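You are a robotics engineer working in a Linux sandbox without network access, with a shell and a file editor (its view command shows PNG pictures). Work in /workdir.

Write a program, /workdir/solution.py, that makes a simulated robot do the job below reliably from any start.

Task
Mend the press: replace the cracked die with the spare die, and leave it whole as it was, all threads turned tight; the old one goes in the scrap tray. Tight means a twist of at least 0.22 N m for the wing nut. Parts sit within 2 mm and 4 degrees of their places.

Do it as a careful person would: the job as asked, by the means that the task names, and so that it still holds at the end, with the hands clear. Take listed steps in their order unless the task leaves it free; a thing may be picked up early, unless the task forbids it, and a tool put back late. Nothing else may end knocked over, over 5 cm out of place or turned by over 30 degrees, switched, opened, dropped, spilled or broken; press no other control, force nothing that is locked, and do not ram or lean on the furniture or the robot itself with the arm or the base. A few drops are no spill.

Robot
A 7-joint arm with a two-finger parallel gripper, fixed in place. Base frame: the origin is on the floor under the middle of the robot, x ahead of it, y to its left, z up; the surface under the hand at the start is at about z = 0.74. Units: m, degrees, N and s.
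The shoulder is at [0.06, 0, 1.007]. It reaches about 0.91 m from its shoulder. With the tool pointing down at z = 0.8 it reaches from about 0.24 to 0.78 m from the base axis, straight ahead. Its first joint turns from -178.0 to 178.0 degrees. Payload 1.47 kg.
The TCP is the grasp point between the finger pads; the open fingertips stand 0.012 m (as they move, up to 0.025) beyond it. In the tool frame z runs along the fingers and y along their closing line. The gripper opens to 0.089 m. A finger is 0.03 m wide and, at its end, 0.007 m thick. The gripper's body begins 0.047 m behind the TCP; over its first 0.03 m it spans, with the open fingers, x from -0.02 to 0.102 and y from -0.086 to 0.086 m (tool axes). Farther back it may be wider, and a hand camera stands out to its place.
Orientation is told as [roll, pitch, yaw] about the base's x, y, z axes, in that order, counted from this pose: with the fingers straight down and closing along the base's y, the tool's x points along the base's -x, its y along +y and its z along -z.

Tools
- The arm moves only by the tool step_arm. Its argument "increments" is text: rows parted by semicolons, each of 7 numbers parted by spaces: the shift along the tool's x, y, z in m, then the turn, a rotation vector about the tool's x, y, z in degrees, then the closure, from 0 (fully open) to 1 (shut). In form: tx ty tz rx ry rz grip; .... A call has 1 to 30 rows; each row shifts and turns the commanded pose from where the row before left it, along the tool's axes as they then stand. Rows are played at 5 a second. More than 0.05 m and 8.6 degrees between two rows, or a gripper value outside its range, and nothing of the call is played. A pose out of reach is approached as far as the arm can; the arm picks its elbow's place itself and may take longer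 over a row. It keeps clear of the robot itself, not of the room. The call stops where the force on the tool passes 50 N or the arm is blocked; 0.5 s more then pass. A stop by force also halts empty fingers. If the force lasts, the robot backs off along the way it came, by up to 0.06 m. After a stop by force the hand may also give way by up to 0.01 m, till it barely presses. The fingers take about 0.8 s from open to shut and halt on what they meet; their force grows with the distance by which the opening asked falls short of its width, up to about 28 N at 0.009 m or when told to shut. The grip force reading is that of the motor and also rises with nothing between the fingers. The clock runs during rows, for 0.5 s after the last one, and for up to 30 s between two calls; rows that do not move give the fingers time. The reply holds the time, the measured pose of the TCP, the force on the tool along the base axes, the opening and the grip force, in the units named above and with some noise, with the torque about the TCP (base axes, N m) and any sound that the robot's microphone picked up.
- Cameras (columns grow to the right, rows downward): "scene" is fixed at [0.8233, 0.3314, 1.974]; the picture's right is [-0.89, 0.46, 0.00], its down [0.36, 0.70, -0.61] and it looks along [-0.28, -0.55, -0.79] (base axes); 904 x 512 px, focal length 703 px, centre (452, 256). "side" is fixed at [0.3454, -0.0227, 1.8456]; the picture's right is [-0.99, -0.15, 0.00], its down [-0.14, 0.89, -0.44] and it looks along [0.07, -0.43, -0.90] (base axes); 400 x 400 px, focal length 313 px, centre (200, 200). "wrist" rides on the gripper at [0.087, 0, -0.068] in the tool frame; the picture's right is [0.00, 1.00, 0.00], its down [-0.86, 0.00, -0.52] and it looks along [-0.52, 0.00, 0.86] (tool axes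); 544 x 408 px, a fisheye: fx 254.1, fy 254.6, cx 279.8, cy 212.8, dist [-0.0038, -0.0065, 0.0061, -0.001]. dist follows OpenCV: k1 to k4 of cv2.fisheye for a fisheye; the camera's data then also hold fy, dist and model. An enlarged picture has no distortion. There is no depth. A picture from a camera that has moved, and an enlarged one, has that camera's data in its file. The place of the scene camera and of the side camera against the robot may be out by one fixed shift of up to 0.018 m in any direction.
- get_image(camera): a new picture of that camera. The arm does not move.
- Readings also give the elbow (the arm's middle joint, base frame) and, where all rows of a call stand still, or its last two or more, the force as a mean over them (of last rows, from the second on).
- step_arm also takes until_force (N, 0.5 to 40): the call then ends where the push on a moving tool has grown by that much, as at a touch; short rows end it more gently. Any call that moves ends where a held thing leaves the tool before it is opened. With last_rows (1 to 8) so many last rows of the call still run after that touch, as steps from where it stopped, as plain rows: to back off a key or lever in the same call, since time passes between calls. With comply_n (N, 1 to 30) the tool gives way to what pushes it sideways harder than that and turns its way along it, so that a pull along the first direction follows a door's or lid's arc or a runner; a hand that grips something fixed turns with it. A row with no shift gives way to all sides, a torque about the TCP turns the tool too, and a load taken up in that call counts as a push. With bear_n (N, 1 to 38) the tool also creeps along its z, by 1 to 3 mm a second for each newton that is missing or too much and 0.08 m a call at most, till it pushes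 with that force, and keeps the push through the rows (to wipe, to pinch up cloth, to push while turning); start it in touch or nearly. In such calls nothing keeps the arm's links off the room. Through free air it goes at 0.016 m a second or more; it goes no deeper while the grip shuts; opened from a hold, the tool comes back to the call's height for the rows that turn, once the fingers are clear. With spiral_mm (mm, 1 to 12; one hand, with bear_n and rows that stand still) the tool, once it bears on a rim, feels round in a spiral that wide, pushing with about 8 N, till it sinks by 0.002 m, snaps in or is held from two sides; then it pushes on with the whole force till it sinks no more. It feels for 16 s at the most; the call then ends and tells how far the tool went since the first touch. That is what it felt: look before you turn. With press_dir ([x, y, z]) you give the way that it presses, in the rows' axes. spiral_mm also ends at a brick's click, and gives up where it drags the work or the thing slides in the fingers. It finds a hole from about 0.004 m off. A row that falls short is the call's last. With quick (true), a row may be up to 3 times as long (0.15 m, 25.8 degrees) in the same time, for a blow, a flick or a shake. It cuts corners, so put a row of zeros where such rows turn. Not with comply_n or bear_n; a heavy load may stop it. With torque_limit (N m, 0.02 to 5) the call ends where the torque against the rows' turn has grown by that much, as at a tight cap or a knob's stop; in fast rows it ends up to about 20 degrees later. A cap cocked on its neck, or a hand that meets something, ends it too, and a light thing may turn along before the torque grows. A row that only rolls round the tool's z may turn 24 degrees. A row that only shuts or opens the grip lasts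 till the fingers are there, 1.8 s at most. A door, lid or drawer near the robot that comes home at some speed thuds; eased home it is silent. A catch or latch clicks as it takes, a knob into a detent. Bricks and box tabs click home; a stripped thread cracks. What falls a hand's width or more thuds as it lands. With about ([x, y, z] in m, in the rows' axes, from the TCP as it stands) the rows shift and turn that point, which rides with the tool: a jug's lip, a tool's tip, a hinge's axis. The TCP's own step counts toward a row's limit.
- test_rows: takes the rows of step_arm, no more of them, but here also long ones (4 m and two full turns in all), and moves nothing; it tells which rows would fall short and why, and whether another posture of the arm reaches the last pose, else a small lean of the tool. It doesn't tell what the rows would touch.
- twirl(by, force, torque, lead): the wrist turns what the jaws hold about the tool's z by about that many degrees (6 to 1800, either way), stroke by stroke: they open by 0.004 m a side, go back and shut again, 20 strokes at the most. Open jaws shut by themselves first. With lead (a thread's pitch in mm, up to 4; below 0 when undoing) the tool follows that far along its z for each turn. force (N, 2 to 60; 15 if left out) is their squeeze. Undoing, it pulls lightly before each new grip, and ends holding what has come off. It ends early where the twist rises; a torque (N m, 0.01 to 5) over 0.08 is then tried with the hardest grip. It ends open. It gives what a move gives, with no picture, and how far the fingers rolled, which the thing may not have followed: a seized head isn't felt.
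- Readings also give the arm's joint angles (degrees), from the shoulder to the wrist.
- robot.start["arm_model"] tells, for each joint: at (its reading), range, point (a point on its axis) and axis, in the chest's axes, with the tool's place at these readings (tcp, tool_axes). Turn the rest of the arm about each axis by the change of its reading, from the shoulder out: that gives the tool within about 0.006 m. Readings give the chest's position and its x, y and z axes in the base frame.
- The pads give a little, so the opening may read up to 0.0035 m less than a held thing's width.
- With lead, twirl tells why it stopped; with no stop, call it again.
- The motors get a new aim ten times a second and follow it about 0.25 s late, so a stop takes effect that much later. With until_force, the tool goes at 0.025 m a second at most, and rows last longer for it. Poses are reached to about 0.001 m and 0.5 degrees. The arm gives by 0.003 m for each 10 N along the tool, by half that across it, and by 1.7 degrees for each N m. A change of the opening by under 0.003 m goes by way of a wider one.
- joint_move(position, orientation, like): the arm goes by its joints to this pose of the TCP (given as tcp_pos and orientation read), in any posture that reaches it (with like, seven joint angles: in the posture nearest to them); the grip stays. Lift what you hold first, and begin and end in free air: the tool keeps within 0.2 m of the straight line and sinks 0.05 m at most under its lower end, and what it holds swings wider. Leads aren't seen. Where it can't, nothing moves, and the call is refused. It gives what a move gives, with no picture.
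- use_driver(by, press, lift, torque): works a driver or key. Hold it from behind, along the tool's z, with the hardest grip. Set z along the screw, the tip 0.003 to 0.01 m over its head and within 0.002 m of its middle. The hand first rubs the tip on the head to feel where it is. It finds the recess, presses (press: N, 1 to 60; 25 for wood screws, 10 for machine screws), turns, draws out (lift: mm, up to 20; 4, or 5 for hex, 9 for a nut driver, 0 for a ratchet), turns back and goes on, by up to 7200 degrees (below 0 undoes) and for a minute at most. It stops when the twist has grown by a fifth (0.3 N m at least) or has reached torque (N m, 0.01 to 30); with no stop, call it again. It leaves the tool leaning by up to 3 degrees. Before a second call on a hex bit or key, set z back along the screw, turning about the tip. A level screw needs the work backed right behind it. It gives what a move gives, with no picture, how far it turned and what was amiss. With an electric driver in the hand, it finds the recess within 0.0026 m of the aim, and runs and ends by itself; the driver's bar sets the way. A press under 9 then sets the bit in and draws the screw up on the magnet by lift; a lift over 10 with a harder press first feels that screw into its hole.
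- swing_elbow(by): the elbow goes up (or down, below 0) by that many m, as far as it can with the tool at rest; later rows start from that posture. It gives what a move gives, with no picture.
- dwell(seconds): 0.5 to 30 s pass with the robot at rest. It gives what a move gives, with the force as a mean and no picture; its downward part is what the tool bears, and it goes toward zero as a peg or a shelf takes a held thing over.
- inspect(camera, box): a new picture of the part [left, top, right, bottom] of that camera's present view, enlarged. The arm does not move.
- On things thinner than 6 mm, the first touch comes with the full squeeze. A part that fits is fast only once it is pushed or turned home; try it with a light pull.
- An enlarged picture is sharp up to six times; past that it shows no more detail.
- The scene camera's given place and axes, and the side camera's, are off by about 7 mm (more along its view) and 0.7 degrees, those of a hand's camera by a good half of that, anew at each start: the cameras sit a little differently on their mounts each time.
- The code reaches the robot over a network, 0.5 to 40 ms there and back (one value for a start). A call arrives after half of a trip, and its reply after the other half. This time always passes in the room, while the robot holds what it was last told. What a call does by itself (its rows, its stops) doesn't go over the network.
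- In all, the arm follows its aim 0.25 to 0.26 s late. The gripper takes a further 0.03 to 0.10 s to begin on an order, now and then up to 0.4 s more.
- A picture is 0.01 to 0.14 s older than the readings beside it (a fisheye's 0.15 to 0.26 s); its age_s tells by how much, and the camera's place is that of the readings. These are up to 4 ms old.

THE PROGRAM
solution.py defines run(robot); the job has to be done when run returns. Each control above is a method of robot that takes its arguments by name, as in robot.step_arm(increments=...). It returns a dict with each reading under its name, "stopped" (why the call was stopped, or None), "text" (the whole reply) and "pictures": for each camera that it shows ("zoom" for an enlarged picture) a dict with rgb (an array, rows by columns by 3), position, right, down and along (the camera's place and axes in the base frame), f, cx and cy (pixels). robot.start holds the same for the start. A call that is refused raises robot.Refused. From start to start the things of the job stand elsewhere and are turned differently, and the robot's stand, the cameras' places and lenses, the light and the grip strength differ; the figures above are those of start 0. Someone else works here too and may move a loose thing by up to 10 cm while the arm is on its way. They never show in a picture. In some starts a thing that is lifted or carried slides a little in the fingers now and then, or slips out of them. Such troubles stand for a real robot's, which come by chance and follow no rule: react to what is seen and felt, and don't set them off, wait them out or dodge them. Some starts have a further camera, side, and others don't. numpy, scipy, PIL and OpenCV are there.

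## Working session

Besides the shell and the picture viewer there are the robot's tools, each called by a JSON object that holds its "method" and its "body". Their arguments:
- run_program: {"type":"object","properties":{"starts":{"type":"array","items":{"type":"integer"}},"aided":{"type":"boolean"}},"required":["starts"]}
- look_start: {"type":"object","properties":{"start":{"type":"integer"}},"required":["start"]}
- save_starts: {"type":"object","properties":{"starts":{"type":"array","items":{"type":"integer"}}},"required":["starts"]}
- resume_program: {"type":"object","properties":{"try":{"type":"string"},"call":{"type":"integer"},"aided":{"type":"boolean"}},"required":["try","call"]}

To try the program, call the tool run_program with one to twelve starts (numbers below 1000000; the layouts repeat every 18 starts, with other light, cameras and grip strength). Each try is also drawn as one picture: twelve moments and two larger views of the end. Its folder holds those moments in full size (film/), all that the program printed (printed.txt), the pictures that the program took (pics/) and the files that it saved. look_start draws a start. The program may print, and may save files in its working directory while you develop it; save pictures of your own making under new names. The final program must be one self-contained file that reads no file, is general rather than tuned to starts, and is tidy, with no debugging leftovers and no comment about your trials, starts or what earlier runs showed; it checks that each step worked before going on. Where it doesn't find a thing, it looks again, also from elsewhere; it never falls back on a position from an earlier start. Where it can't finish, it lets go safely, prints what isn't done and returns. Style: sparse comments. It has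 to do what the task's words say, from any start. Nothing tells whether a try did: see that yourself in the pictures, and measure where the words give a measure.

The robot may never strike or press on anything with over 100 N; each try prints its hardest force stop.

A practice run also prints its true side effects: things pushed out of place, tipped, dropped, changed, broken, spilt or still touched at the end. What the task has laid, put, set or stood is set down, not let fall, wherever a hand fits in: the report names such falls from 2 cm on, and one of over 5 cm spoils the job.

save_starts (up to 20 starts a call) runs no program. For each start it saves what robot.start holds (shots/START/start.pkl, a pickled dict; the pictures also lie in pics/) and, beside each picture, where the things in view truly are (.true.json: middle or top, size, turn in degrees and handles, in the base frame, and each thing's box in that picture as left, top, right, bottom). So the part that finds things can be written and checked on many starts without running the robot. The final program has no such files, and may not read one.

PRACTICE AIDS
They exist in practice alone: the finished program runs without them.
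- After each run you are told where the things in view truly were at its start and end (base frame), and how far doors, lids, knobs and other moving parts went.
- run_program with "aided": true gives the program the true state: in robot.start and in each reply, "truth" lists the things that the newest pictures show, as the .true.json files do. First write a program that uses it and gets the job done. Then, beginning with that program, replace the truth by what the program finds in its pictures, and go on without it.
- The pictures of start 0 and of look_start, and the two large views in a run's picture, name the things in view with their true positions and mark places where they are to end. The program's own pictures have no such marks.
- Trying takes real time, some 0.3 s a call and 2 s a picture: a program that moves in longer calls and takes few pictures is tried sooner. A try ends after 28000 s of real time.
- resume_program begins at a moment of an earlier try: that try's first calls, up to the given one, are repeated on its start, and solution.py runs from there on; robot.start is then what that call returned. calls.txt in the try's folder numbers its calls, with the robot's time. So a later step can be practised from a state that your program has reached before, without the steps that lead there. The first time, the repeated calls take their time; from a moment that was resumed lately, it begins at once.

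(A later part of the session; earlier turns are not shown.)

```bash
cd /workdir; sed -n 1,520p dev/cand_035.py
```

```text
"""Replace the cracked die of a pasta press with the spare one."""
from collections import Counter
from functools import cached_property, lru_cache
from itertools import product

import cv2
import numpy as np
from scipy.spatial.transform import Rotation

MM = 0.001
X, Y, Z = np.eye(3)
DOWN = np.diag([-1.0, 1.0, -1.0])


# ---------------------------------------------------------------- geometry

def pose(p=(0, 0, 0), R=np.eye(3)):
    T = np.eye(4)
    T[:3, :3], T[:3, 3] = R, p
    return T


def spin(rotvec):
    return cv2.Rodrigues(np.radians(rotvec))[0]


def rotvec(R):
    return Rotation.from_matrix(R).as_rotvec(degrees=True)


def apply(T, points):
    return points @ T[:3, :3].T + T[:3, 3]


def inv(T):
    return np.linalg.inv(T)


def norm(v):
    return np.linalg.norm(v, axis=-1)


def unit(v):
    return v / np.maximum(norm(v), 1e-12)[..., None]


def wrap(angle, period=360):
    return (angle + period / 2) % period - period / 2


def heading(v):
    return np.degrees(np.arctan2(v[1], v[0]))


def angle(a, b):
    return np.degrees(np.arctan2(norm(np.cross(a, b)), a @ b))


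def shifted(T, by):
    return pose(T[:3, 3] + by, T[:3, :3])


def placed(p, R, point):
    """The pose with rotation R that brings a point of the body to p."""
    return pose(p - R @ point, R)


def alike(A, B, distance, degrees):
    return norm(A[:3, 3] - B[:3, 3]) < distance and norm(rotvec(A[:3, :3].T @ B[:3, :3])) < degrees


def level(v):
    return v * [1, 1, 0]


def upright(T, height=None):
    return pose([*T[:2, 3], T[2, 3] if height is None else height], spin(heading(T[:3, 0]) * Z))


def grid(reach, step):
    """Level offsets that fill a square."""
    ticks = np.arange(-round(reach / step), round(reach / step) + 1) * step
    return np.stack(np.meshgrid(ticks, ticks, [0.0]), -1).reshape(-1, 3)


class Shape:
    """Convex solids, given in mm, with the edges that a camera can see on them."""
    SIDES = 16

    def __init__(self, spacing=2.0):
        self.spacing = spacing
        self.points, self.tangents, self.facings, self.skin = np.zeros((4, 0, 3))
        self.cones, self.hulls = [], np.zeros((0, self.SIDES + 2, 4))

    def _edge(self, points, tangents, facings=0):
        self.points = np.vstack([self.points, points * MM])
        self.tangents = np.vstack([self.tangents, np.broadcast_to(tangents, points.shape)])
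        self.facings = np.vstack([self.facings, np.broadcast_to(facings, points.shape)])

    def _hull(self, normals, anchors):
        normals = unit(np.array(normals, float))
        planes = np.c_[normals, np.sum(normals * anchors, 1) * MM]
        self.hulls = np.vstack([self.hulls, np.resize(planes, (1, self.SIDES + 2, 4))])

    def _cover(self, a, b):
        self.skin = np.vstack([self.skin, np.linspace(a, b, 2 + int(norm(b - a).max() / 12)).reshape(-1, 3) * MM])

    def _steps(self, length, least=1):
        count = max(least, round(length / self.spacing))
        return (np.arange(count)[:, None] + 0.5) / count

    def line(self, a, b, trim=0.0):
        a, b = np.array(a, float), np.array(b, float)
        along, length = unit(b - a), norm(b - a) - 2 * trim
        if length > 0:
            self._edge(a + along * (trim + length * self._steps(length)), along)
        return self

    def circle(self, centre, radius, R=np.eye(3), facing=0):
        """A rim; with facing, one that shows only from about that direction."""
        turn = 2 * np.pi * self._steps(2 * np.pi * radius, 8)
        cos, sin = np.cos(turn), np.sin(turn)
        self._edge(centre + radius * (cos * R[:, 0] + sin * R[:, 1]), cos * R[:, 1] - sin * R[:, 0], facing)
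        return self

    def prism(self, outline, low, high, R=np.eye(3), trim=0.0, edges=3):
        """A counter-clockwise outline, drawn out along the third axis of R; edges=2 rounds its corners."""
        foot, top = (np.c_[outline, np.full(len(outline), h)] @ R.T for h in (low, high))
        sides = np.cross(np.roll(foot, -1, 0) - foot, R[:, 2])
        self._hull([*sides, -R[:, 2], R[:, 2]], [*foot, foot[0], top[0]])
        for i in range(len(foot)):
            for k, (a, b) in enumerate(((foot[i - 1], foot[i]), (top[i - 1], top[i]), (foot[i], top[i]))):
                self._cover(a, b)
                if k < edges:
                    self.line(a, b, trim)
        return self

    def box(self, xs, ys, zs, **options):
        return self.prism([(xs[0], ys[0]), (xs[1], ys[0]), (xs[1], ys[1]), (xs[0], ys[1])], *zs, **options)

    def lathe(self, profile, rims=(), at=(0, 0, 0), R=np.eye(3)):
        """A turned body of (radius, height) pairs; rims lists the pairs that are sharp."""
        axis, turn = R[:, 2], 2 * np.pi * np.arange(self.SIDES)[:, None] / self.SIDES
        out = np.cos(turn) * R[:, 0] + np.sin(turn) * R[:, 1]
        for (r0, h0), (r1, h1) in zip(profile, profile[1:]):
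            if h1 > h0:
                a, b = at + h0 * axis, at + h1 * axis
                self._hull([*(out * (h1 - h0) + axis * (r0 - r1)), -axis, axis], [*(a + 0.98 * r0 * out), a, b])
                self._cover(a + r0 * out, b + r1 * out)
                if h1 - h0 > 2.5:
                    self.cones.append((a * MM, b * MM, r0 * MM, r1 * MM, self._steps(h1 - h0, 2)))
        for i in rims:
            self.circle(at + profile[i][1] * axis, profile[i][0], R)
        return self

    def add(self, other, T):
        self._edge(apply(T, other.points) / MM, other.tangents @ T[:3, :3].T, other.facings @ T[:3, :3].T)
        self.skin = np.vstack([self.skin, apply(T, other.skin)])
        self.cones += [(apply(T, a), apply(T, b), *rest) for a, b, *rest in other.cones]
        normals = other.hulls[..., :3] @ T[:3, :3].T
        self.hulls = np.vstack([self.hulls, np.dstack([normals, other.hulls[..., 3] + normals @ T[:3, 3]])])
        return self

    def distance(self, points):
        """About how far each point lies outside the solids."""
        return np.min([(planes[:, :3] @ points.T - planes[:, 3:]).max(0) for planes in self.hulls], 0)

    def hides(self, points, eye):
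        hidden = np.zeros(len(points), bool)
        for planes in self.hulls:
            depth = planes[:, 3:] - 0.15 * MM - planes[:, :3] @ points.T
            rate = planes[:, :3] @ (eye - points).T + 1e-12
            enter = np.where(rate < 0, depth / rate, 0).max(0)
            hidden |= np.maximum(enter, 0) < np.where(rate > 0, depth / rate, 1).min(0)
        return hidden

    def edges(self, eye):
        """Points and tangents of the edges and outlines that are seen from eye."""
        shown = np.sum(self.facings * unit(eye - self.points), 1) >= 0.55 * norm(self.facings)
        points, tangents = [self.points[shown]], [self.tangents[shown]]
        for a, b, r0, r1, steps in self.cones:
            axis = unit(b - a)
            height = (eye - a) @ axis
            out = eye - a - height * axis
            cos = (r0 + (r1 - r0) * height / norm(b - a)) / max(norm(out), 1e-9)
            for side in (-1, 1) if abs(cos) < 0.9 else ():
                ray = cos * unit(out) + side * np.sqrt(1 - cos ** 2) * np.cross(axis, unit(out))
                run = b - a + (r1 - r0) * ray
                points.append(a + r0 * ray + steps * run)
                tangents.append(np.tile(unit(run), (len(steps), 1)))
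        points, tangents = np.vstack(points), np.vstack(tangents)
        seen = ~self.hides(points, eye)
        return points[seen], tangents[seen]


# ------------------------------------------------------------------- parts

STUD_X, SHELF_Z, BARREL_Z, BRIDGE_Z, NUT_Z, STUD_Z = 60, 72, 78, 166, 178, 191
PRESS_TOP, PITCH, THREAD_START = 243.9 * MM, 1.25 * MM, 7.5 * MM
PAD = 15  # half the width of a finger


def stand_shape():
    shape = Shape(4).box((-95.2, 95.2), (-60.2, 60.2), (0, 7), trim=5)
    shape.box((-78, 78), (-34, 34), (60, SHELF_Z), trim=1)
    shape.add(Shape(2).circle(SHELF_Z * Z, 17.45), pose())
    for x in (-STUD_X, STUD_X):
        shape.lathe([(3.95, SHELF_Z), (3.95, NUT_Z)], at=x * X)
        shape.add(Shape(1).lathe([(3.95, NUT_Z), (3.95, STUD_Z - 3), (3, STUD_Z - 1.8), (2.9, STUD_Z)], [3], at=x * X), pose())
    return shape


def die_shape():
    shape = Shape(1.5).lathe([(16, -8), (17, -7), (17, 0), (23, 0), (23, 13), (21.85, 14)], [0, 3, 5])
    for radius, count in ((0, 1), (6.5, 6), (13, 12)):
        for k, face in product(range(count), (-8, 14)):
            shape.circle(spin(360 / count * k * Z) @ X * radius + face * Z, 1.37, facing=unit(face * Z))
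    return shape


def barrel_shape():
    profile = [(27, 0), (27, 11.3), (24, 14), (24, 80), (25.55, 80), (25.55, 88)]
    return Shape(2).lathe(profile, [0, 1, 2, 5]).circle(88 * Z, 21)


def bridge_shape():
    shape = Shape(2).box((-75, 75), (-14.95, 14.95), (0, 12), trim=1)
    shape.lathe([(20.3, -18), (20.3, -8), (5.85, -8), (5.85, 0)], [0, 1])
    shape.lathe([(13.85, 12), (13.85, 24.5), (12.3, 26), (5.85, 26), (5.85, 61), (8.8, 61), (8.8, 77.5), (7.3, 79)], [0])
    handle = [(3.95, 9), (3.95, 20), (6.85, 20), (8.85, 44), (7.85, 55), (6.3, 56)]
    for side in (-1, 1):
        shape.add(Shape(1).circle(side * STUD_X * X + 12 * Z, 4.5), pose())
        shape.lathe(handle, [2], at=70.2 * Z, R=spin(90 * side * X))
    return shape


def nut_shape():
    shape = Shape(1).lathe([(8.85, 0), (7.4, 11.1)], [0, 1]).circle(11.1 * Z, 4.3)
    wing = [(6.5, 2.6), (18, 8.1), (19.1, 10), (19.5, 18.7), (18.6, 20.8), (16.7, 21.7), (12.3, 21.3), (10.6, 20), (6.5, 11)]
    for side in (np.eye(3), spin(180 * Z)):
        shape.prism(wing, -1.95, 1.95, side @ spin(90 * X), edges=2)
        for corner in ((16.2, 0, 10.4), (16.5, 0, 18.7)):
            shape.add(Shape(0.5).lathe([(3, -1.5), (3, 1.5)], at=side @ corner, R=spin(90 * X)), pose())
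    return shape


def tray_shape():
    shape = Shape(4)
    for k in range(4):
        side = spin(90 * k * Z)
        shape.box((-60, 60), (57, 60), (0, 29), R=side, edges=0)
        for y, z in ((60, 29), (57, 29), (60, 1), (56.7, 4)):
            shape.line(side @ [-50, y, z], side @ [50, y, z])
    return shape


def tip_length(opening):
    """How far the fingertips stand beyond the TCP."""
    return np.interp(opening / MM, [15, 27, 44, 62, 75, 89], [24.4, 24.6, 23.5, 20.7, 17.2, 12]) * MM


@lru_cache(maxsize=None)
def hand_shape(opening_mm, whole=False):
    gap, tip, half = opening_mm / 2, tip_length(opening_mm * MM) / MM, PAD + (0.2 if whole else 1.5)
    shape = Shape().box((-30, 30), (-53, 53), (-100, -47), edges=0)
    for side in (np.eye(3), spin(180 * Z)):
        shape.box((-half, half), (gap, gap + 7.5), (tip - 50, tip), R=side, edges=0)
        shape.box((-16.5, 16.5), (gap, gap + 15), (tip - 50, tip - 15), R=side, edges=0)
        knuckle = [(gap, -82), (gap + 45, -82), (gap + 45, tip - 60), (gap + 20, tip - 35), (gap, tip - 35)]
        shape.prism(knuckle, -17, 17, side @ np.array([Y, Z, X]).T, edges=0)
    if whole:
        shape.box((0, 112), (-16, 16), (-130, -62), edges=0).box((-57, 0), (-20, 20), (-150, -82), edges=0)
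        shape.lathe([(50, -260), (42, -150), (38, -65)])
    return shape


def pad_points(width):
    """Points just inside a thing of this width, in front of each of the two pads."""
    face = grid(0.0135, 0.0015)[:, [0, 2, 1]] * [1, 0, 0.7] + (tip_length(width) - 0.0105) * Z
    return np.array([face + side * (width / 2 - 0.0015) * Y for side in (-1, 1)])


class Part:
    """A thing of the job. Its origin lies on its axis, foot above its lowest point; it is yellowish from tan upward.

    holds lists (height of the contact, closing axis or None if it is round, width, depths of the fingertips).
    entry is how far it sinks into the press on the way to its seat. All are given in mm.
    """

    def __init__(self, name, shape, symmetry, holds=(), seat=(0, 0, 0), entry=0, tan=-np.inf):
        self.name, self.shape, self.symmetry, self.holds = name, shape, symmetry, holds
        self.seat, self.entry = pose(np.array(seat) * MM), entry * MM
        self.tan = shape.skin[shape.skin[:, 2] >= tan * MM]
        low, high = shape.skin.min(0), shape.skin.max(0)
        self.foot, self.middle = -low[2], (low + high) / 2
        self.radius = norm(shape.skin - self.middle).max()
        self.pose = self.seat

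    def centre(self, T=None):
        return apply(self.pose if T is None else T, self.middle)

    def skin(self, T=None):
        return apply(self.pose if T is None else T, self.shape.skin)

    def resting(self, p, R):
        """The pose with rotation R that has the part's middle over p and its lowest point level with p."""
        T = placed(p, R, self.middle)
        return shifted(T, (p[2] - self.skin(T)[:, 2].min()) * Z)

    def turns(self, T):
        """The poses in which the part looks just as in T."""
        return [T @ pose(R=spin(a * Z)) for a in np.arange(0, 360, self.symmetry or 15)]

    def like(self, T):
        """Of the poses that look like T, the one that is turned least from the last known."""
        turn = heading(T[:3, :3].T @ self.pose[:3, 0])
        return T @ pose(R=spin((turn - (wrap(turn, self.symmetry) if self.symmetry else 0)) * Z))

    def attitudes(self, tilts, step):
        for tilt in tilts:
            ways = np.linspace(0, 360, max(1, round(360 * np.sin(np.radians(tilt)) / step)), endpoint=False)
            for way, yaw in product(ways, np.arange(0, self.symmetry or 1, step)):
                yield spin(tilt * spin(way * Z) @ X) @ spin(yaw * Z)


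# ------------------------------------------------------------------ vision

class View:
    """A picture with its lens and its place; a wrist picture also knows the hand."""

    def __init__(self, picture, tool=None, opening=None):
        self.lens, self.rgb, self.tool, self.opening = picture, np.asarray(picture["rgb"]), tool, opening
        axes = np.array([picture[k] for k in ("right", "down", "along")]).T
        self.camera = pose(picture["position"], Rotation.from_matrix(axes).as_matrix())
        self.maps = {}

    @cached_property
    def slopes(self):
        tone = cv2.GaussianBlur(np.sqrt(self.rgb.astype(np.float32) + 8), (0, 0), 0.9)
        return [cv2.Sobel(tone, cv2.CV_32F, i, 1 - i, scale=1 / 8) for i in (1, 0)]

    @cached_property
    def tint(self):
        """Hue, saturation and brightness on scales that suit wood."""
        tone = np.log(cv2.GaussianBlur(self.rgb.astype(np.float32), (0, 0), 1.5) + 10)
        return tone @ np.float32([[1, -2, 1], [1, 0, -1], [0, 1, 0]]).T

    @property
    def eye(self):
        return self.camera[:3, 3]

    @property
    def size(self):
        return np.array(self.rgb.shape[1::-1])

    def project(self, points, camera=None):
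        lens = self.lens
        q = apply(inv(self.camera if camera is None else camera), points)
        scale = 1 / np.maximum(q[..., 2], 1e-4)
        if lens.get("model") == "fisheye":
            off = np.maximum(norm(q[..., :2]), 1e-9)
            ray = np.arctan2(off, q[..., 2])
            scale = ray * np.polyval([*lens["dist"][::-1], 1], ray ** 2) / off
        return q[..., :2] * scale[..., None] * [lens["f"], lens.get("fy", lens["f"])] + [lens["cx"], lens["cy"]]

    def pixels(self, points):
        return np.clip(np.rint(self.project(points)), 0, self.size - 1).astype(int)

    def tint_at(self, points):
        pixels = self.pixels(points)
        return self.tint[pixels[..., 1], pixels[..., 0]]

    def pixel_size(self, point):
        across = unit(np.cross(point - self.eye, self.camera[:3, 1]))
        return MM / norm(self.project(point + across * MM) - self.project(point))

    def covered(self, points, others=()):
        """Which points are out of the picture, or behind the fingers or other (shape, pose) pairs."""
        pixels = self.project(points)
        hidden = np.any((pixels < 3) | (pixels > self.size - 4), -1) | (unit(points - self.eye) @ self.camera[:3, 2] < 0.52)
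        hand = [] if self.tool is None else [(hand_shape(round(self.opening / MM) * (self.opening > 0.008)), self.tool)]
        for shape, T in [*others, *hand]:
            hidden |= shape.hides(apply(inv(T), points), apply(inv(T), self.eye))
        return hidden

    def outlines(self, clouds):
        """A mask of the pixels within the outlines of some clouds of points."""
        mask = np.zeros(self.rgb.shape[:2], np.uint8)
        for points in filter(len, clouds):
            cv2.fillConvexPoly(mask, cv2.convexHull(np.int32(self.pixels(points))), 1)
        return cv2.dilate(mask, np.ones((5, 5))) > 0

    def edges(self, shape, T, others=()):
        points, tangents = shape.edges(apply(inv(T), self.eye))
        seen = ~self.covered(apply(T, points), others)
        seen &= norm(np.cross(tangents @ T[:3, :3].T, unit(apply(T, points) - self.eye))) > 0.25
        return points[seen], tangents[seen]

    def trace(self, points, tangents, T):
        """Pixels and unit normals of edge points."""
        pixels = self.project(apply(T, points))
        along = unit(self.project(apply(T, points + tangents * 0.2 * MM)) - pixels)
        return pixels, along[:, ::-1] * [1, -1]

    def match(self, pixels, normals, reach):
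        """Offset to the likeliest edge along each normal, and how clear it is (0 to 1)."""
        steps = np.arange(-reach - 1, reach + 1.1, 0.5)
        along = normals[:, ::-1] * [-1, 1]
        spots = (pixels[:, None] + steps[:, None] * normals[:, None]).astype(np.float32)
        gx, gy = (np.mean([cv2.remap(g, spots + np.float32(k * along[:, None]), None, cv2.INTER_LINEAR)
                           for k in (-1.5, 0, 1.5)], 0) for g in self.slopes)
        across, lengthwise = (norm(gx * v[:, :1, None] + gy * v[:, 1:, None]) for v in (normals, along))
        before, here, after = across[:, :-2], across[:, 1:-1], across[:, 2:]
        strength = np.maximum(here - 1.5 * lengthwise[:, 1:-1], 0) * (here >= before) * (here > after)
        clear = strength ** 2 / (strength ** 2 + 0.2 ** 2)
        best = np.arange(len(pixels)), np.argmax(strength ** 0.5 * np.exp(-(steps[1:-1] / reach) ** 2), 1)
        bend = np.minimum(before[best] - 2 * here[best] + after[best], -1e-6)
        return steps[1:-1][best[1]] + np.clip(0.25 * (before[best] - after[best]) / bend, -0.3, 0.3), clear[best]

    def edge_maps(self, slack):
        """For eight directions, how near each pixel is to an edge that faces that way."""
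        if slack not in self.maps:
            (gx, gy), maps = self.slopes, []
            disc = cv2.getStructuringElement(cv2.MORPH_ELLIPSE, (2 * slack - 1, 2 * slack - 1))
            for turn in np.arange(8) * np.pi / 8:
                cos, sin = np.float32([np.cos(turn), np.sin(turn)])
                strength = np.maximum(norm(gx * cos + gy * sin) - 1.5 * norm(gy * cos - gx * sin), 0) ** 2
                maps.append(cv2.GaussianBlur(cv2.dilate(strength / (strength + 0.4 ** 2), disc), (0, 0), slack / 2))
            self.maps[slack] = np.array(maps)
        return self.maps[slack]


def scan(view, shape, starts, offsets, step):
    """Slide each start pose over the offsets. Returns (score, pose) for each start, the best first."""
    maps = view.edge_maps(int(np.clip(round(0.5 * step / view.pixel_size(starts[0][:3, 3])), 1, 12)))
    found = []
    for T in starts:
        points, tangents = view.edges(shape, T)
        if len(points) >= 30:
            some = np.linspace(0, len(points) - 1, min(len(points), 150)).astype(int)
            normals = view.trace(points[some], tangents[some], T)[1]
            ways = np.rint(heading(normals.T) / 22.5).astype(int) % 8
            pixels = view.pixels(apply(T, points[some]) + offsets[:, None])
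            scores = maps[ways, pixels[..., 1], pixels[..., 0]].sum(1) / (len(some) + 15)
            found.append((scores.max(), shifted(T, offsets[scores.argmax()])))
    return sorted(found, key=lambda pair: -pair[0])


def search(view, shape, starts, offsets, step, spread, others=(), axes=np.eye(3), tries=5):
    """Scan, then fit the best few. Returns the best pose and its share of edges found."""
    reach = float(np.clip(step / view.pixel_size(starts[0][:3, 3]), 3, 16))
    fits = [fit([view], shape, T, spread, others, np.geomspace(reach, 2, 3), axes)
            for _, T in scan(view, shape, starts, offsets, step)[:tries]]
    return max(fits, key=lambda pair: pair[1], default=(starts[0], 0.0))


def locate(views, shape, starts, offsets, step, spread, others, tries):
    """Scan in the first view, find the distance in the others, and fit in all. Returns (pose, score) pairs."""
    main, reach = views[0], float(np.clip(step / views[0].pixel_size(starts[0][:3, 3]), 4, 20))
    fits = [fit([main], shape, T, spread, others, np.geomspace(reach, 3, 3))
            for _, T in scan(main, shape, starts, offsets, step)[:tries]]
    found = []
    for T, _ in sorted(fits, key=lambda pair: -pair[1])[:tries // 8 + 1]:
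        depths = np.arange(-12, 13)[:, None] * step / 2 * unit(T[:3, 3] - main.eye) * (spread[2] > 1)
        for view in views[1:]:
            found += [fit(views, shape, moved, spread, others, (12, 8, 5, 3, 2)) for _, moved in scan(view, shape, [T], depths, step / 2)]
    return found


def nudged(T, change, axes):
    """T moved by six numbers: a shift in mm and a turn in degrees, along the given axes."""
    return pose(T[:3, 3] + axes @ change[:3] * MM, spin(axes @ change[3:]) @ T[:3, :3])


def fit(views, shape, start, spread, others=(), reaches=(8, 5, 3, 2), axes=np.eye(3), mount_spread=None):
    """Pull a shape onto the edges in the views. Returns its pose and the share of edges found.

    spread tells how far the pose may stray; with mount_spread the camera's mount is fitted too.
    """
    prior = np.maximum([*spread, *([] if mount_spread is None else mount_spread)], 1e-4)
    change, cameras = np.zeros(len(prior)), [view.camera for view in views]

    def camera(i, c):
        return cameras[i] if mount_spread is None else cameras[i] @ nudged(pose(), c[6:], np.eye(3))

    for reach in reaches:
        samples = [view.edges(shape, nudged(start, change[:6], axes), others) for view in views]
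        used = [i for i, (points, _) in enumerate(samples) if len(points)]
        if sum(len(points) for points, _ in samples) < 25:
            return start, 0.0
        for _ in range(3):
            rates, offsets, clear, ways = [], [], [], []
            for i in used:
                pixels, normals = views[i].trace(*samples[i], nudged(start, change[:6], axes))
                found = views[i].match(pixels, normals, reach)
                moved = [views[i].project(apply(nudged(start, c[:6], axes), samples[i][0]), camera(i, c))
                         for c in change + 0.01 * np.eye(len(change))]
                rates.append(np.sum((np.array(moved) - pixels) * normals, -1).T / 0.01)
                offsets.append(found[0])
                clear.append(found[1])
                ways.extend(np.rint(heading(normals.T) / 45).astype(int) % 4)
            rates, offsets, clear = np.vstack(rates), np.concatenate(offsets), np.concatenate(clear)
            step = np.zeros(len(change))
            for scale in (1.0, 0.6, 0.35, 0.35):
                weighted = rates.T * clear / (1 + ((offsets - rates @ step) / (scale * reach)) ** 2) ** 2 / 4
                step = np.linalg.solve(weighted @ rates + np.diag(prior ** -2), weighted @ offsets - change / prior ** 2)
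            change = change + step
            for i, view in enumerate(views):
                view.camera = camera(i, change)
    found, weights = clear * np.exp(-((offsets - rates @ step) / 1.8) ** 2), (np.bincount(ways)[ways] + 5) ** -0.7
    return nudged(start, change[:6], axes), float(weights @ found / (weights.sum() + 0.3))


# --------------------------------------------------------------------- arm

class Trouble(Exception):
    """A step did not work out."""


class Arm:
```

```bash
cd /workdir; cat dev/src/d_arm.py dev/src/e_cell.py
```

```text
# --------------------------------------------------------------------- arm

class Trouble(Exception):
    """A step did not work out."""


class Arm:
    FULL_OPENING = 0.0889
    GRAIN = np.repeat([0.0001, 0.01], 3)  # the arm rounds each row to this

    def __init__(self, robot):
        self.robot, self.model = robot, robot.start["arm_model"]
        self.chest = np.array(robot.start["chest position"])
        self.shoulder = self.chest + self.model["point"][1]
        self.read(robot.start)
        self.aim = self.held_at = self.tool
        self.hold = None  # the opening while the fingers hold something
        self.set_fingers(self.opening)
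        self.wide = View(robot.start["pictures"]["wrist"], self.tool, self.opening)
        self.mount = self.nominal_mount = inv(self.tool) @ self.wide.camera

    def read(self, reply):
        self.reply, self.opening, self.stopped = reply, reply["opening"], (reply.get("stopped") or "").split(";")[0]
        self.tool = pose(reply["tcp_pos"], Rotation.from_euler("xyz", reply["orientation"], degrees=True).as_matrix() @ DOWN)

    def check_hold(self):
        if self.hold and self.opening < max(self.hold - 5 * MM, 1.5 * MM):
            raise Trouble("the part has slipped")
        self.held_at = self.tool

    def chain(self, q):
        """The tool pose at some joint angles, with the axis of each joint and a point on it."""
        model, link, axes, points = self.model, pose(self.chest), [], []
        for axis, point, turn in zip(np.array(model["axis"]), np.array(model["point"]), q - model["at"]):
            axes.append(link[:3, :3] @ axis)
            points.append(apply(link, point))
            link = link @ placed(point, spin(axis * turn), point)
        return link @ pose(model["tcp"], np.array(model["tool_axes"]).T), np.array(axes), np.array(points)

    def joints(self, goal):
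        """Joint angles for a tool pose, with the elbow on top; None if the arm would be too stretched or folded."""
        way = heading(goal[:3, 3] - self.shoulder)
        q = np.array([way, 10, 0, 100, 0, 80, wrap(way - heading(goal[:3, 0]))])
        for _ in range(25):
            tool, axes, points = self.chain(q)
            error = np.r_[goal[:3, 3] - tool[:3, 3], 0.3 * np.radians(rotvec(goal[:3, :3] @ tool[:3, :3].T))]
            if norm(error) < 0.5 * MM:
                q[6] = wrap(q[6])
                low, high = np.array(self.model["range"]).T
                return q if np.all((q > low + 6) & (q < high - 6)) and q[1] > -38 and 40 < q[3] < 157 else None
            rates = np.c_[np.cross(axes, tool[:3, 3] - points), 0.3 * axes].T * [1, 1, 0, 1, 1, 1, 1]
            q = q + np.clip(np.degrees(rates.T @ np.linalg.solve(rates @ rates.T + 1e-4 * np.eye(6), error)), -25, 25)
        return None

    def forearm(self, q):
        """Points along the forearm and the wrist."""
        elbow, _, wrist, flange = self.chain(q)[2][3:]
        return np.vstack([np.linspace(elbow, wrist, 12), np.linspace(wrist, flange, 5)])

    def above(self, T, height):
        """T raised to a height, and moved toward the shoulder or away from it as far as the reach demands."""
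        T, out = shifted(T, max(height - T[2, 3], 0) * Z), unit(level(T[:3, 3] - self.shoulder))
        for by in sorted(np.arange(-20, 14) * 0.015, key=abs):
            goal = shifted(T, by * out)
            if self.joints(goal) is not None:
                return goal
        return None

    def row(self, shift=(0, 0, 0), turn=(0, 0, 0)):
        return [*shift, *turn, self.closure]

    def play(self, rows, **options):
        """Play rows. Returns True if a touch or twist that was asked for ended them."""
        for first in range(0, len(rows), 30):
            batch, start = np.array(rows[first:first + 30]), self.aim
            batch[:, :6] = np.diff(np.rint(batch[:, :6].cumsum(0) / self.GRAIN), axis=0, prepend=0) * self.GRAIN
            text = "; ".join(" ".join(f"{value:.4f}" for value in row) for row in batch)
            self.read(self.robot.step_arm(increments=text, **options))
            for row in batch:
                self.aim = self.aim @ pose(row[:3], spin(row[3:6]))
            if self.stopped and "until_force" in options:
                way = unit(self.aim[:3, 3] - start[:3, 3])
                self.aim = shifted(self.aim, way * (way @ (self.tool[:3, 3] - self.aim[:3, 3])))
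            elif self.stopped:
                self.aim = self.tool
            if self.stopped and (not options or "left" in self.stopped):
                self.aim = self.tool
                raise Trouble(self.stopped)
            self.check_hold()
            if self.stopped:
                return True
        return False

    def line(self, goal, step=0.03):
        shift, R = goal[:3, 3] - self.aim[:3, 3], self.aim[:3, :3]
        turn = rotvec(R.T @ goal[:3, :3])
        count = int(max(norm(shift) / step, norm(turn) / 8)) + 1
        return [self.row((R @ spin(turn * i / count)).T @ shift / count, turn / count) for i in range(count)]

    def move(self, goal, step=0.03, rest=0):
        self.play(self.line(goal, step) + [self.row()] * rest)
        if not alike(self.tool, goal, 0.01, 4):
            self.aim = self.tool
            raise Trouble("the arm fell short of its aim")

    def feel(self, goal, force, step=0.002):
        """Move until the push has grown by force. Returns True on a touch."""
        return self.play(self.line(goal, step), until_force=force)

    def settle(self, goal, within=0.4 * MM):
        """Creep up on a pose by the readings, since a single move misses it by a little."""
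        for _ in range(3):
            shift, turn = goal[:3, 3] - self.tool[:3, 3], rotvec(goal[:3, :3] @ self.tool[:3, :3].T)
            if norm(shift * [1, 1, 0.4]) < within and norm(turn) < within / MM:
                break
            self.move(pose(self.aim[:3, 3] + 0.5 * shift, spin(0.5 * turn) @ self.aim[:3, :3]), rest=1)

    def jump(self, goal):
        """Go through free air by the joints, which keeps the elbow on top."""
        orientation = Rotation.from_matrix(goal[:3, :3] @ DOWN).as_euler("xyz", degrees=True)
        end = self.joints(goal)
        try:
            self.read(self.robot.joint_move(position=goal[:3, 3].tolist(), orientation=orientation.tolist(), like=end.tolist()))
        except self.robot.Refused:
            path = zip(np.linspace(self.aim[:3, 3], goal[:3, 3], 5), np.linspace(self.reply["joint angles"], end, 5))
            for p, q in list(path)[1:-1]:
                self.move(pose(p, self.chain(q)[0][:3, :3]))
            return self.move(goal)
        self.aim = self.tool if self.stopped else goal
        if self.stopped:
            raise Trouble(self.stopped)
        self.check_hold()

    def set_fingers(self, opening):
        self.closure = float(np.clip(1 - opening / self.FULL_OPENING, 0, 1))

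    def fingers(self, opening):
        self.set_fingers(opening)
        self.play([self.row()] * 2)

    def rest(self, seconds=0.5):
        self.read(self.robot.dwell(seconds=seconds))

    def look(self, points=None):
        """A wrist picture; with points, enlarged so that they fill it."""
        if points is None:
            picture = self.robot.get_image(camera="wrist")["pictures"]["wrist"]
        else:
            size = self.wide.size
            pixels = np.clip(self.wide.project(points, self.tool @ self.mount), 0, size)
            half = np.clip(np.ptp(pixels, axis=0).max() / 2 + 4, 85, size.min() / 2 - 1)
            middle = np.clip((pixels.min(0) + pixels.max(0)) / 2, half, size - half)
            box = [int(value) for value in (*(middle - half), *(middle + half))]
            picture = self.robot.inspect(camera="wrist", box=box)["pictures"]["zoom"]
        view = View(picture, opening=self.opening)
        view.tool = pose(self.tool[:3, 3], view.camera[:3, :3] @ self.nominal_mount[:3, :3].T)
        view.camera = view.tool @ self.mount
        return view


# ------------------------------------------------------------ the work place

TABLE_HEIGHT, TRAY_FLOOR = 0.74, 0.004
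SEEN = 0.5

# How far a fit may stray: shifts in mm, then turns in degrees.
STANDING = (6, 6, 0.03, 0.03, 0.03, 8)
LOOSE = (8, 8, 8, 10, 10, 10)
LYING = (6, 6, 1, 3, 3, 8)
FIRM = (0.3, 0.3, 0.02, 0.03, 0.03, 0.5)
SLID = (4, 1, 4, 2, 8, 4)


def peaks(values, points, apart, least, count):
    """The points with the highest values, kept apart from each other."""
    found = []
    while len(found) < count and values.max(initial=least) > least:
        found.append(points[values.argmax()])
        values = values * (norm(points - found[-1]) > apart)
    return found


def smooth(values, cells):
    side = round(len(values) ** 0.5)
    return cv2.blur(np.float32(values).reshape(side, side), (cells, cells)).ravel()


class Cell:
    """Knows where things are, and looks for them."""

    def __init__(self, robot):
        self.robot, self.arm, self.table = robot, Arm(robot), TABLE_HEIGHT
        die, nut = die_shape(), nut_shape()
        self.stand = Part("press", stand_shape(), 180, tan=np.inf)
        self.tray = Part("scrap tray", tray_shape(), 90, tan=np.inf)
        self.cracked, self.spare = (Part(name, die, 60, [(7, None, 46, (9, 3.8))], (0, 0, SHELF_Z), 8)
                                    for name in ("cracked die", "spare die"))
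        holds = [(84, None, 51, (18, 8)), (58, None, 48, (12,))]
        self.barrel = Part("barrel", barrel_shape(), 0, holds, (0, 0, BARREL_Z), 8)
        holds = [(70, X, 18, (9, 5)), (6, Y, 30, (6,)), (-13, None, 40.6, (6,))]
        self.bridge = Part("bridge", bridge_shape(), 180, holds, (0, 0, BRIDGE_Z), 25, tan=60)
        holds = [(18, Y, 4, (3.5,)), (12.5, X, 38.5, (5, 3.5, 2.7, 2)), (10.8, Z, 21.6, (5, 3))]
        self.nuts = [Part(name, nut, 180, holds, (x, 0, NUT_Z), 13)
                     for name, x in (("first wing nut", -STUD_X), ("second wing nut", STUD_X))]
        self.mounted = [self.cracked, self.barrel, self.bridge, *self.nuts]
        self.parts = [self.stand, self.tray, self.spare, *self.mounted]
        self.missing = {part: None for part in self.parts[:3]}  # with the place where each was lost
        self.held = self.in_hand = self.wood = None
        self.survey, self.hemmed_in = [], None

    def known(self, *but):
        hidden = [*but, *self.missing, *(self.mounted if self.stand in self.missing else [])]
        return [part for part in self.parts if part not in hidden]

    def others(self, *but):
        return [(part.shape, part.pose) for part in self.known(*but)]

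    def seat(self, part):
        return self.stand.pose @ part.seat

    def on_table(self, p):
        return level(p) + self.table * Z

    def stands(self, part):
        return angle(part.pose[:3, 2], Z) < 5 and abs(part.pose[2, 3] - part.foot - self.table) < 0.003

    def move_press(self, T):
        for part in (*self.mounted, self.stand):
            part.pose = T @ inv(self.stand.pose) @ part.pose

    def travel(self, goal):
        """Go to a tool pose, over the top of everything unless it is close by."""
        arm = self.arm
        if norm(level(goal[:3, 3] - arm.aim[:3, 3])) > 0.02 or norm(rotvec(goal[:3, :3].T @ arm.aim[:3, :3])) > 12:
            top = max([self.table + 0.2] + [part.skin()[:, 2].max() for part in self.known(self.held)])
            load = np.vstack([hand_shape(0, True).skin, *([self.held.skin(self.in_hand)] if self.held else [])])
            below = max(-(load @ T[2, :3]).min() for T in (arm.aim, goal))
            start, end = (arm.above(T, top + below + 0.03) for T in (arm.aim, goal))
            if end is None:
                raise Trouble("a place is out of reach")
            if start is not None and start[2, 3] > arm.aim[2, 3] + MM:
                arm.move(start)
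            arm.jump(end)
        arm.move(goal, rest=1)

    def view_from(self, target, distance, roll=0, tilt=0, side=0, slant=14):
        """Bring the camera to a distance from the target, with the last joint at about roll. Returns whether it could."""
        arm = self.arm
        R = spin((heading(target - arm.shoulder) + 180 - roll) * Z) @ DOWN @ spin(tilt * Y)
        eye = target - distance * R @ spin(-slant * Y) @ Z + side * R[:, 1]
        goal = arm.above(placed(eye, R, arm.mount[:3, 3]), self.table + 0.3)
        if goal is not None:
            self.travel(goal)
        return goal is not None

    def look_at(self, *parts, margin=0.01):
        if self.held:
            self.held.pose = self.arm.tool @ self.in_hand
        points = np.vstack([part.skin()[::3] for part in parts])
        return self.arm.look(np.vstack([points + margin * way for way in (X, -X, Y, -Y)]))

    # The press and the camera's mount

    def green_spots(self, views):
        points = self.on_table(self.arm.shoulder) + 0.03 * Z + grid(0.8, 0.01)
        green = sum((view.tint_at(points)[:, :2].sum(1) < -0.5) & ~view.covered(points) for view in views)
        return peaks(smooth(green, 13) * (norm(level(points - self.arm.shoulder)) < 0.8), points, 0.12, 0.15, 3)

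    def press_guesses(self):
        arm, start = self.arm, self.robot.start["pictures"]
        yield from self.green_spots([arm.wide] + [View(start[name]) for name in start if name != "wrist"])
        first = heading(arm.wide.tool[:3, 3] - arm.shoulder)
        for way in np.clip(first + np.array([0, 45, -45, 90, -90, 135]), -110, 110):
            self.view_from(self.on_table(arm.shoulder) + spin(way * Z) @ X * 0.5, 0.5)
            yield from self.green_spots([arm.look()])

    def find_press(self, stand):
        press = Shape()
        for part in (stand, *self.mounted):
            if part not in self.nuts:
                press.add(part.shape, part.seat)
        for guess in self.press_guesses():
            self.view_from(self.on_table(guess), 0.45)
            view = self.arm.look()
            starts = [pose(self.on_table(guess), spin(yaw * Z)) for yaw in range(0, 180, 5)]
            T, score = search(view, press, starts, grid(0.07, 0.004), 0.004, (10, 10, 10, 0.5, 0.5, 5))
            if score > 0.35 and self.calibrate(press, upright(stand.like(T)), view):
                return
        raise Trouble("the press was not found")

    def calibrate(self, press, T, first):
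        """Fit the press in views from all round; the first time, fit the mount of the camera with it."""
        arm, wide, close = self.arm, [first], []
        for roll, tilt, side in ((-120, 0, 0.04), (0, 25, -0.04), (120, 0, -0.03)):
            self.view_from(T[:3, 3] + 0.12 * Z, 0.29, roll, tilt, side, 26)
            wide.append(arm.look())
            close.append(arm.look(apply(T, press.skin)))
        spread, mount_spread = (20, 20, 20, 0.03, 0.03, 5), (8, 8, 8, 0.6, 0.6, 0.6)
        if self.survey:
            T, spread, mount_spread = upright(T, self.table), STANDING, None
        T, _ = fit(wide, press, T, spread, reaches=(14, 9, 6, 3), mount_spread=mount_spread)
        for view in close:
            view.camera = view.tool @ inv(first.tool) @ first.camera
        T, score = fit(close, press, T, spread, reaches=(6, 4, 2.5, 2), mount_spread=mount_spread)
        if score < 0.55:
            return False
        arm.mount, self.table = inv(close[0].tool) @ close[0].camera, T[2, 3]
        self.move_press(upright(T))
        del self.missing[self.stand]
        if not self.survey:
            self.feel_height()
        for view in wide:
            view.camera = view.tool @ arm.mount
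        ring = self.stand.pose[:3, 3] + grid(0.22, 0.01)
        self.wood = np.median(np.vstack([view.tint_at(ring[~view.covered(ring, self.others())]) for view in wide]), 0)
        for view in wide:
            self.remember(view)
        return True

    def feel_height(self):
        """Touch the top of the bridge, as the camera judges heights less well than the rest."""
        arm, top = self.arm, apply(self.stand.pose, PRESS_TOP * Z)
        goal = pose(top + tip_length(0) * Z, spin((heading(top - arm.shoulder) + 180) * Z) @ DOWN)
        arm.fingers(0)
        self.travel(shifted(goal, 0.012 * Z))
        error = (arm.tool[2, 3] - goal[2, 3]) * Z if arm.feel(shifted(goal, -0.008 * Z), 2) else 0 * Z
        arm.move(shifted(goal, 0.02 * Z))
        arm.mount, self.table = shifted(arm.mount, -error), self.table + error[2]
        self.move_press(shifted(self.stand.pose, error))

    # Free room

    def bare(self, tint):
        off = tint - self.wood
        return np.all((off > [-0.045, -0.18, -0.7]) & (off < [0.045, 0.3, 0.5]), -1)

    def remember(self, view):
        """Keep a wide view with the pixels whose rays are free down to the table or a known thing."""
        free = self.bare(view.tint) | view.outlines(part.skin() for part in self.known())
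        self.survey.append((view, cv2.medianBlur(np.uint8(free), 7) > 0))

    def unseen(self, points):
        """Which points no view has shown to be free air."""
        unseen = np.ones(len(points), bool)
        for view, free in self.survey:
            pixels = view.pixels(points)
            unseen &= ~free[pixels[:, 1], pixels[:, 0]] | (pixels % (view.size - 1) == 0).any(1)
        return unseen

    def free_spots(self, part, count):
        """Places on the table near the press that leave room round the part."""
        points = self.on_table(self.stand.pose[:3, 3]) + grid(0.45, 0.01)
        table = np.any([self.bare(view.tint_at(points)) & ~view.covered(points) for view, _ in self.survey], 0)
        gap = np.ones(len(points))
        for other in self.known(part):
            outline = cv2.convexHull(np.float32(other.skin()[:, :2] / MM))
            away = -np.array([cv2.pointPolygonTest(outline, tuple(p / MM), True) for p in points[:, :2]]) * MM
            table |= away < 0.03
            gap = np.minimum(gap, away - 0.03 * (other in (self.stand, self.tray, self.spare)) - 0.07 * (other is self.hemmed_in))
        side = round(len(points) ** 0.5)
        edge = cv2.distanceTransform(np.uint8(smooth(table, 5) > 0.6).reshape(side, side), cv2.DIST_L2, 5).ravel() * 0.01
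        size, out = norm(level(part.shape.skin)).max(), norm(level(points - self.arm.shoulder))
        worth = (1 - norm(level(points - self.stand.pose[:3, 3])) - 3 * np.maximum(0.05 + size - gap, 0)
                 - 2 * np.maximum(0.09 + size - edge, 0) - 2 * np.maximum(np.abs(out - 0.48) - 0.1, 0))
        return peaks(worth * (np.minimum(gap, edge) > size + 0.01) * (out > 0.32) * (out < 0.66), points, 0.04, 0, count)

    # Single things

    def sight(self, part, view=None, spread=STANDING):
        """Measure a thing close to where it should be. Returns whether it is there."""
        view, others = view or self.look_at(part), self.others(part)
        T, score = fit([view], part.shape, part.pose, spread, others)
        if score < 0.62:
            yaws = np.arange(0, part.symmetry or 1, 6) if part in self.nuts else np.arange(-18, 19, 3)
            starts = [placed(part.centre(), spin(yaw * Z) @ part.pose[:3, :3], part.middle) for yaw in yaws]
            T, score = max((T, score), search(view, part.shape, starts, grid(0.012, 0.001), 0.0015, spread, others),
                           key=lambda pair: pair[1])
        if score > SEEN and part is self.stand:
            self.move_press(upright(T, self.table))
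        elif score > SEEN:
            part.pose = part.like(T)
        return score > SEEN

    def confirm(self, part, spread=STANDING):
        """Sight a thing from here, or else from other sides; if it is not there, it counts as missing."""
        if not self.sight(part, spread=spread):
            if not any(self.sight(part, view, spread) for view in self.close_views(part, part.centre(), (-70, 70))):
                self.lose(part)

    def lose(self, part):
        self.missing[self.stand if part in self.mounted else part] = part.centre()
        raise Trouble(f"the {part.name} is not where it should be")

    def sight_held(self, view):
        """Measure how the held part sits in the fingers. The further it seems to have slid, the more proof is asked."""
        part, axes = self.held, view.tool[:3, :3]
        others, start = self.others(part), view.tool @ self.in_hand
        fits = [(*fit([view], part.shape, start, FIRM, others, axes=axes), 0),
                (*fit([view], part.shape, start, SLID, others, (14, 8, 5, 3, 2), axes), 0.06)]
        if max(score for _, score, _ in fits) < 0.6:
            pads = apply(view.tool, 0.016 * Z)
            starts = [placed(pads, spin(a * axes[:, 1]), pads) @ start for a in range(-32, 33, 4)]
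            offsets = grid(0.012, 0.001)[:, [0, 2, 1]] @ axes.T
            fits.append((*search(view, part.shape, starts, offsets, 0.0015, SLID, others, axes), 0.15))
        T, score, _ = max(fits, key=lambda found: found[1] - found[2])
        if score > 0.4:
            part.pose = part.like(T)
            self.in_hand = inv(view.tool) @ part.pose
        return score > 0.4

    def blobs(self, part, view, layers):
        """For the points of some level grids, how much something new and of the part's size stands out there."""
        off, bare = view.tint - self.wood, self.bare(view.tint)
        known = view.outlines(other.skin() for other in self.known(part))
        tan = view.outlines(apply(other.pose, other.tan) for other in self.known(part))
        red, yellow, pale = off[..., 0] > 0.3, (off[..., 0] < -0.08) & (off[..., 1] > -0.15), off[..., 1] < -0.1
        sharp = cv2.dilate(norm(np.dstack(view.slopes)), np.ones((17, 17))) > 1 + 0.7 * pale  # glare has soft edges
        odd = red & ~known if part is self.tray else np.where(known, yellow & ~tan, ~bare & sharp & ~red)
        room = (bare | known | red) & ~odd
        cells = 31 if part is self.tray else min(2 * int(part.radius / 0.005) + 1, 15)
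        found = []
        for points in layers:
            u, v = view.pixels(points).T
            ring = (9 * smooth(room[v, u], 3 * cells) - smooth(room[v, u], cells)) / 8
            found.append(smooth(odd[v, u], cells) * ring ** 2)
        return np.concatenate(found)

    def likely_places(self, part, views, around, reach):
        """Where the part may rest, on the table or on another thing; the likeliest first."""
        heights = np.arange(0.012, 0.02 if part is self.tray else 0.24, 0.012)
        layers = [self.on_table(around) + height * Z + grid(0.42, 0.004) for height in heights]
        blobs = np.array([self.blobs(part, view, layers) for view in views])
        some = blobs.max(0) > 0.12
        points, blobs = np.vstack(layers)[some], blobs[:, some]
        gap = np.min([points[:, 2] - self.table] + [shape.distance(apply(inv(T), points)) for shape, T in self.others(part)], 0)
        borne = (gap > 0) & (gap < 0.6 * part.radius + 0.006)
        points, blobs = points[borne], blobs[:, borne]
        seen = ~np.array([view.covered(points, self.others(part)) for view in views])
        weight = (np.sqrt(np.maximum(blobs, 0)) * seen).sum(0) / (seen.sum(0) + 1)
        return peaks(weight / (1 + 0.5 * (norm(level(points - around)) / reach) ** 3), points, 0.02 + part.radius, 0.12, 3)

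    def close_views(self, part, p, rolls=(-120, 0, 120)):
        for roll in rolls:
            if self.view_from(p, 0.3, roll, slant=22):
                yield self.arm.look(p + (part.radius + 0.03) * np.vstack([np.eye(3), -np.eye(3)]))

    def may_rest(self, part, T, views):
        """Whether the part could be at this pose: borne by something, in plain view, and not mistaken for its twin."""
        skin, others = part.skin(T), self.others(part)
        gaps = [skin[:, 2].min() - self.table] + [shape.distance(apply(inv(at), skin)).min() for shape, at in others]
        twin = any(other.shape is part.shape and norm(other.centre() - part.centre(T)) < 0.01 for other in self.known(part))
        return (gaps[0] > -0.004 and min(gaps) < 0.005 and not twin
                and np.mean([view.covered(skin, others) for view in views]) < 0.65)

    def recognise(self, part, p, views):
        """The pose that fits best round a place, with its score. Upright on the table is tried first."""
        others, step, reach = self.others(part), part.radius / 8, 0.012 + 0.6 * part.radius
        views = sorted(views, key=lambda view: view.covered(p + grid(part.radius, step), others).mean())
        low, best = p[2] < self.table + 1.2 * part.radius, (part.pose, 0)
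        rounds = [([0], 5, step / 2, STANDING, 8)] * bool(low) + [(range(0, 181, 15), 15, step, LOOSE, 60)] * bool(part.holds)
        for tilts, turn, pitch, spread, tries in rounds if len(views) > 1 else ():
            starts = [part.resting(self.on_table(p), R) if low else placed(p, R, part.middle) for R in part.attitudes(tilts, turn)]
            found = locate(views, part.shape, starts, grid(reach, pitch), pitch, spread, others, tries)
            best = max([best] + [pair for pair in found if self.may_rest(part, pair[0], views)], key=lambda pair: pair[1])
            if best[1] > 0.7:
                break
        return best

    def guesses(self, part):
        """Places to try for a missing thing: first where it was lost, then all round the press."""
        press, lost, seat = self.stand.pose[:3, 3], self.missing[part], part.centre(self.seat(part))
        targets = [press + spin(way * Z) @ X * 0.25 for way in range(0, 360, 60)]
        if lost is None:
            yield from self.likely_places(part, [view for view, _ in self.survey], press, 0.35)
        else:
            targets = [lost, press, *sorted(targets, key=lambda target: norm(target - lost))]
            if part.holds and norm(level(lost - seat)) < 0.02:
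                yield seat + 0.4 * part.entry * Z
        for target in targets:
            views = [self.arm.look() for roll in (-120, 0, 120) if self.view_from(self.on_table(target), 0.42, roll)]
            if views:
                yield from self.likely_places(part, views, target, 0.15)

    def find(self, part):
        tried = []
        for p in self.guesses(part):
            if all(norm(p - before) > 0.015 for before in tried):
                tried.append(p)
                T, score = self.recognise(part, p, self.close_views(part, p))
                if score > SEEN:
                    part.pose = part.like(T)
                    if self.stands(part):
                        part.pose = upright(part.pose, self.table + part.foot)
                    elif part.skin()[:, 2].min() < self.table + 0.002:
                        part.pose = part.resting(self.on_table(part.centre()), part.pose[:3, :3])
                    del self.missing[part]
                    return self.remember(self.arm.look())
        raise Trouble(f"the {part.name} was not found")
```

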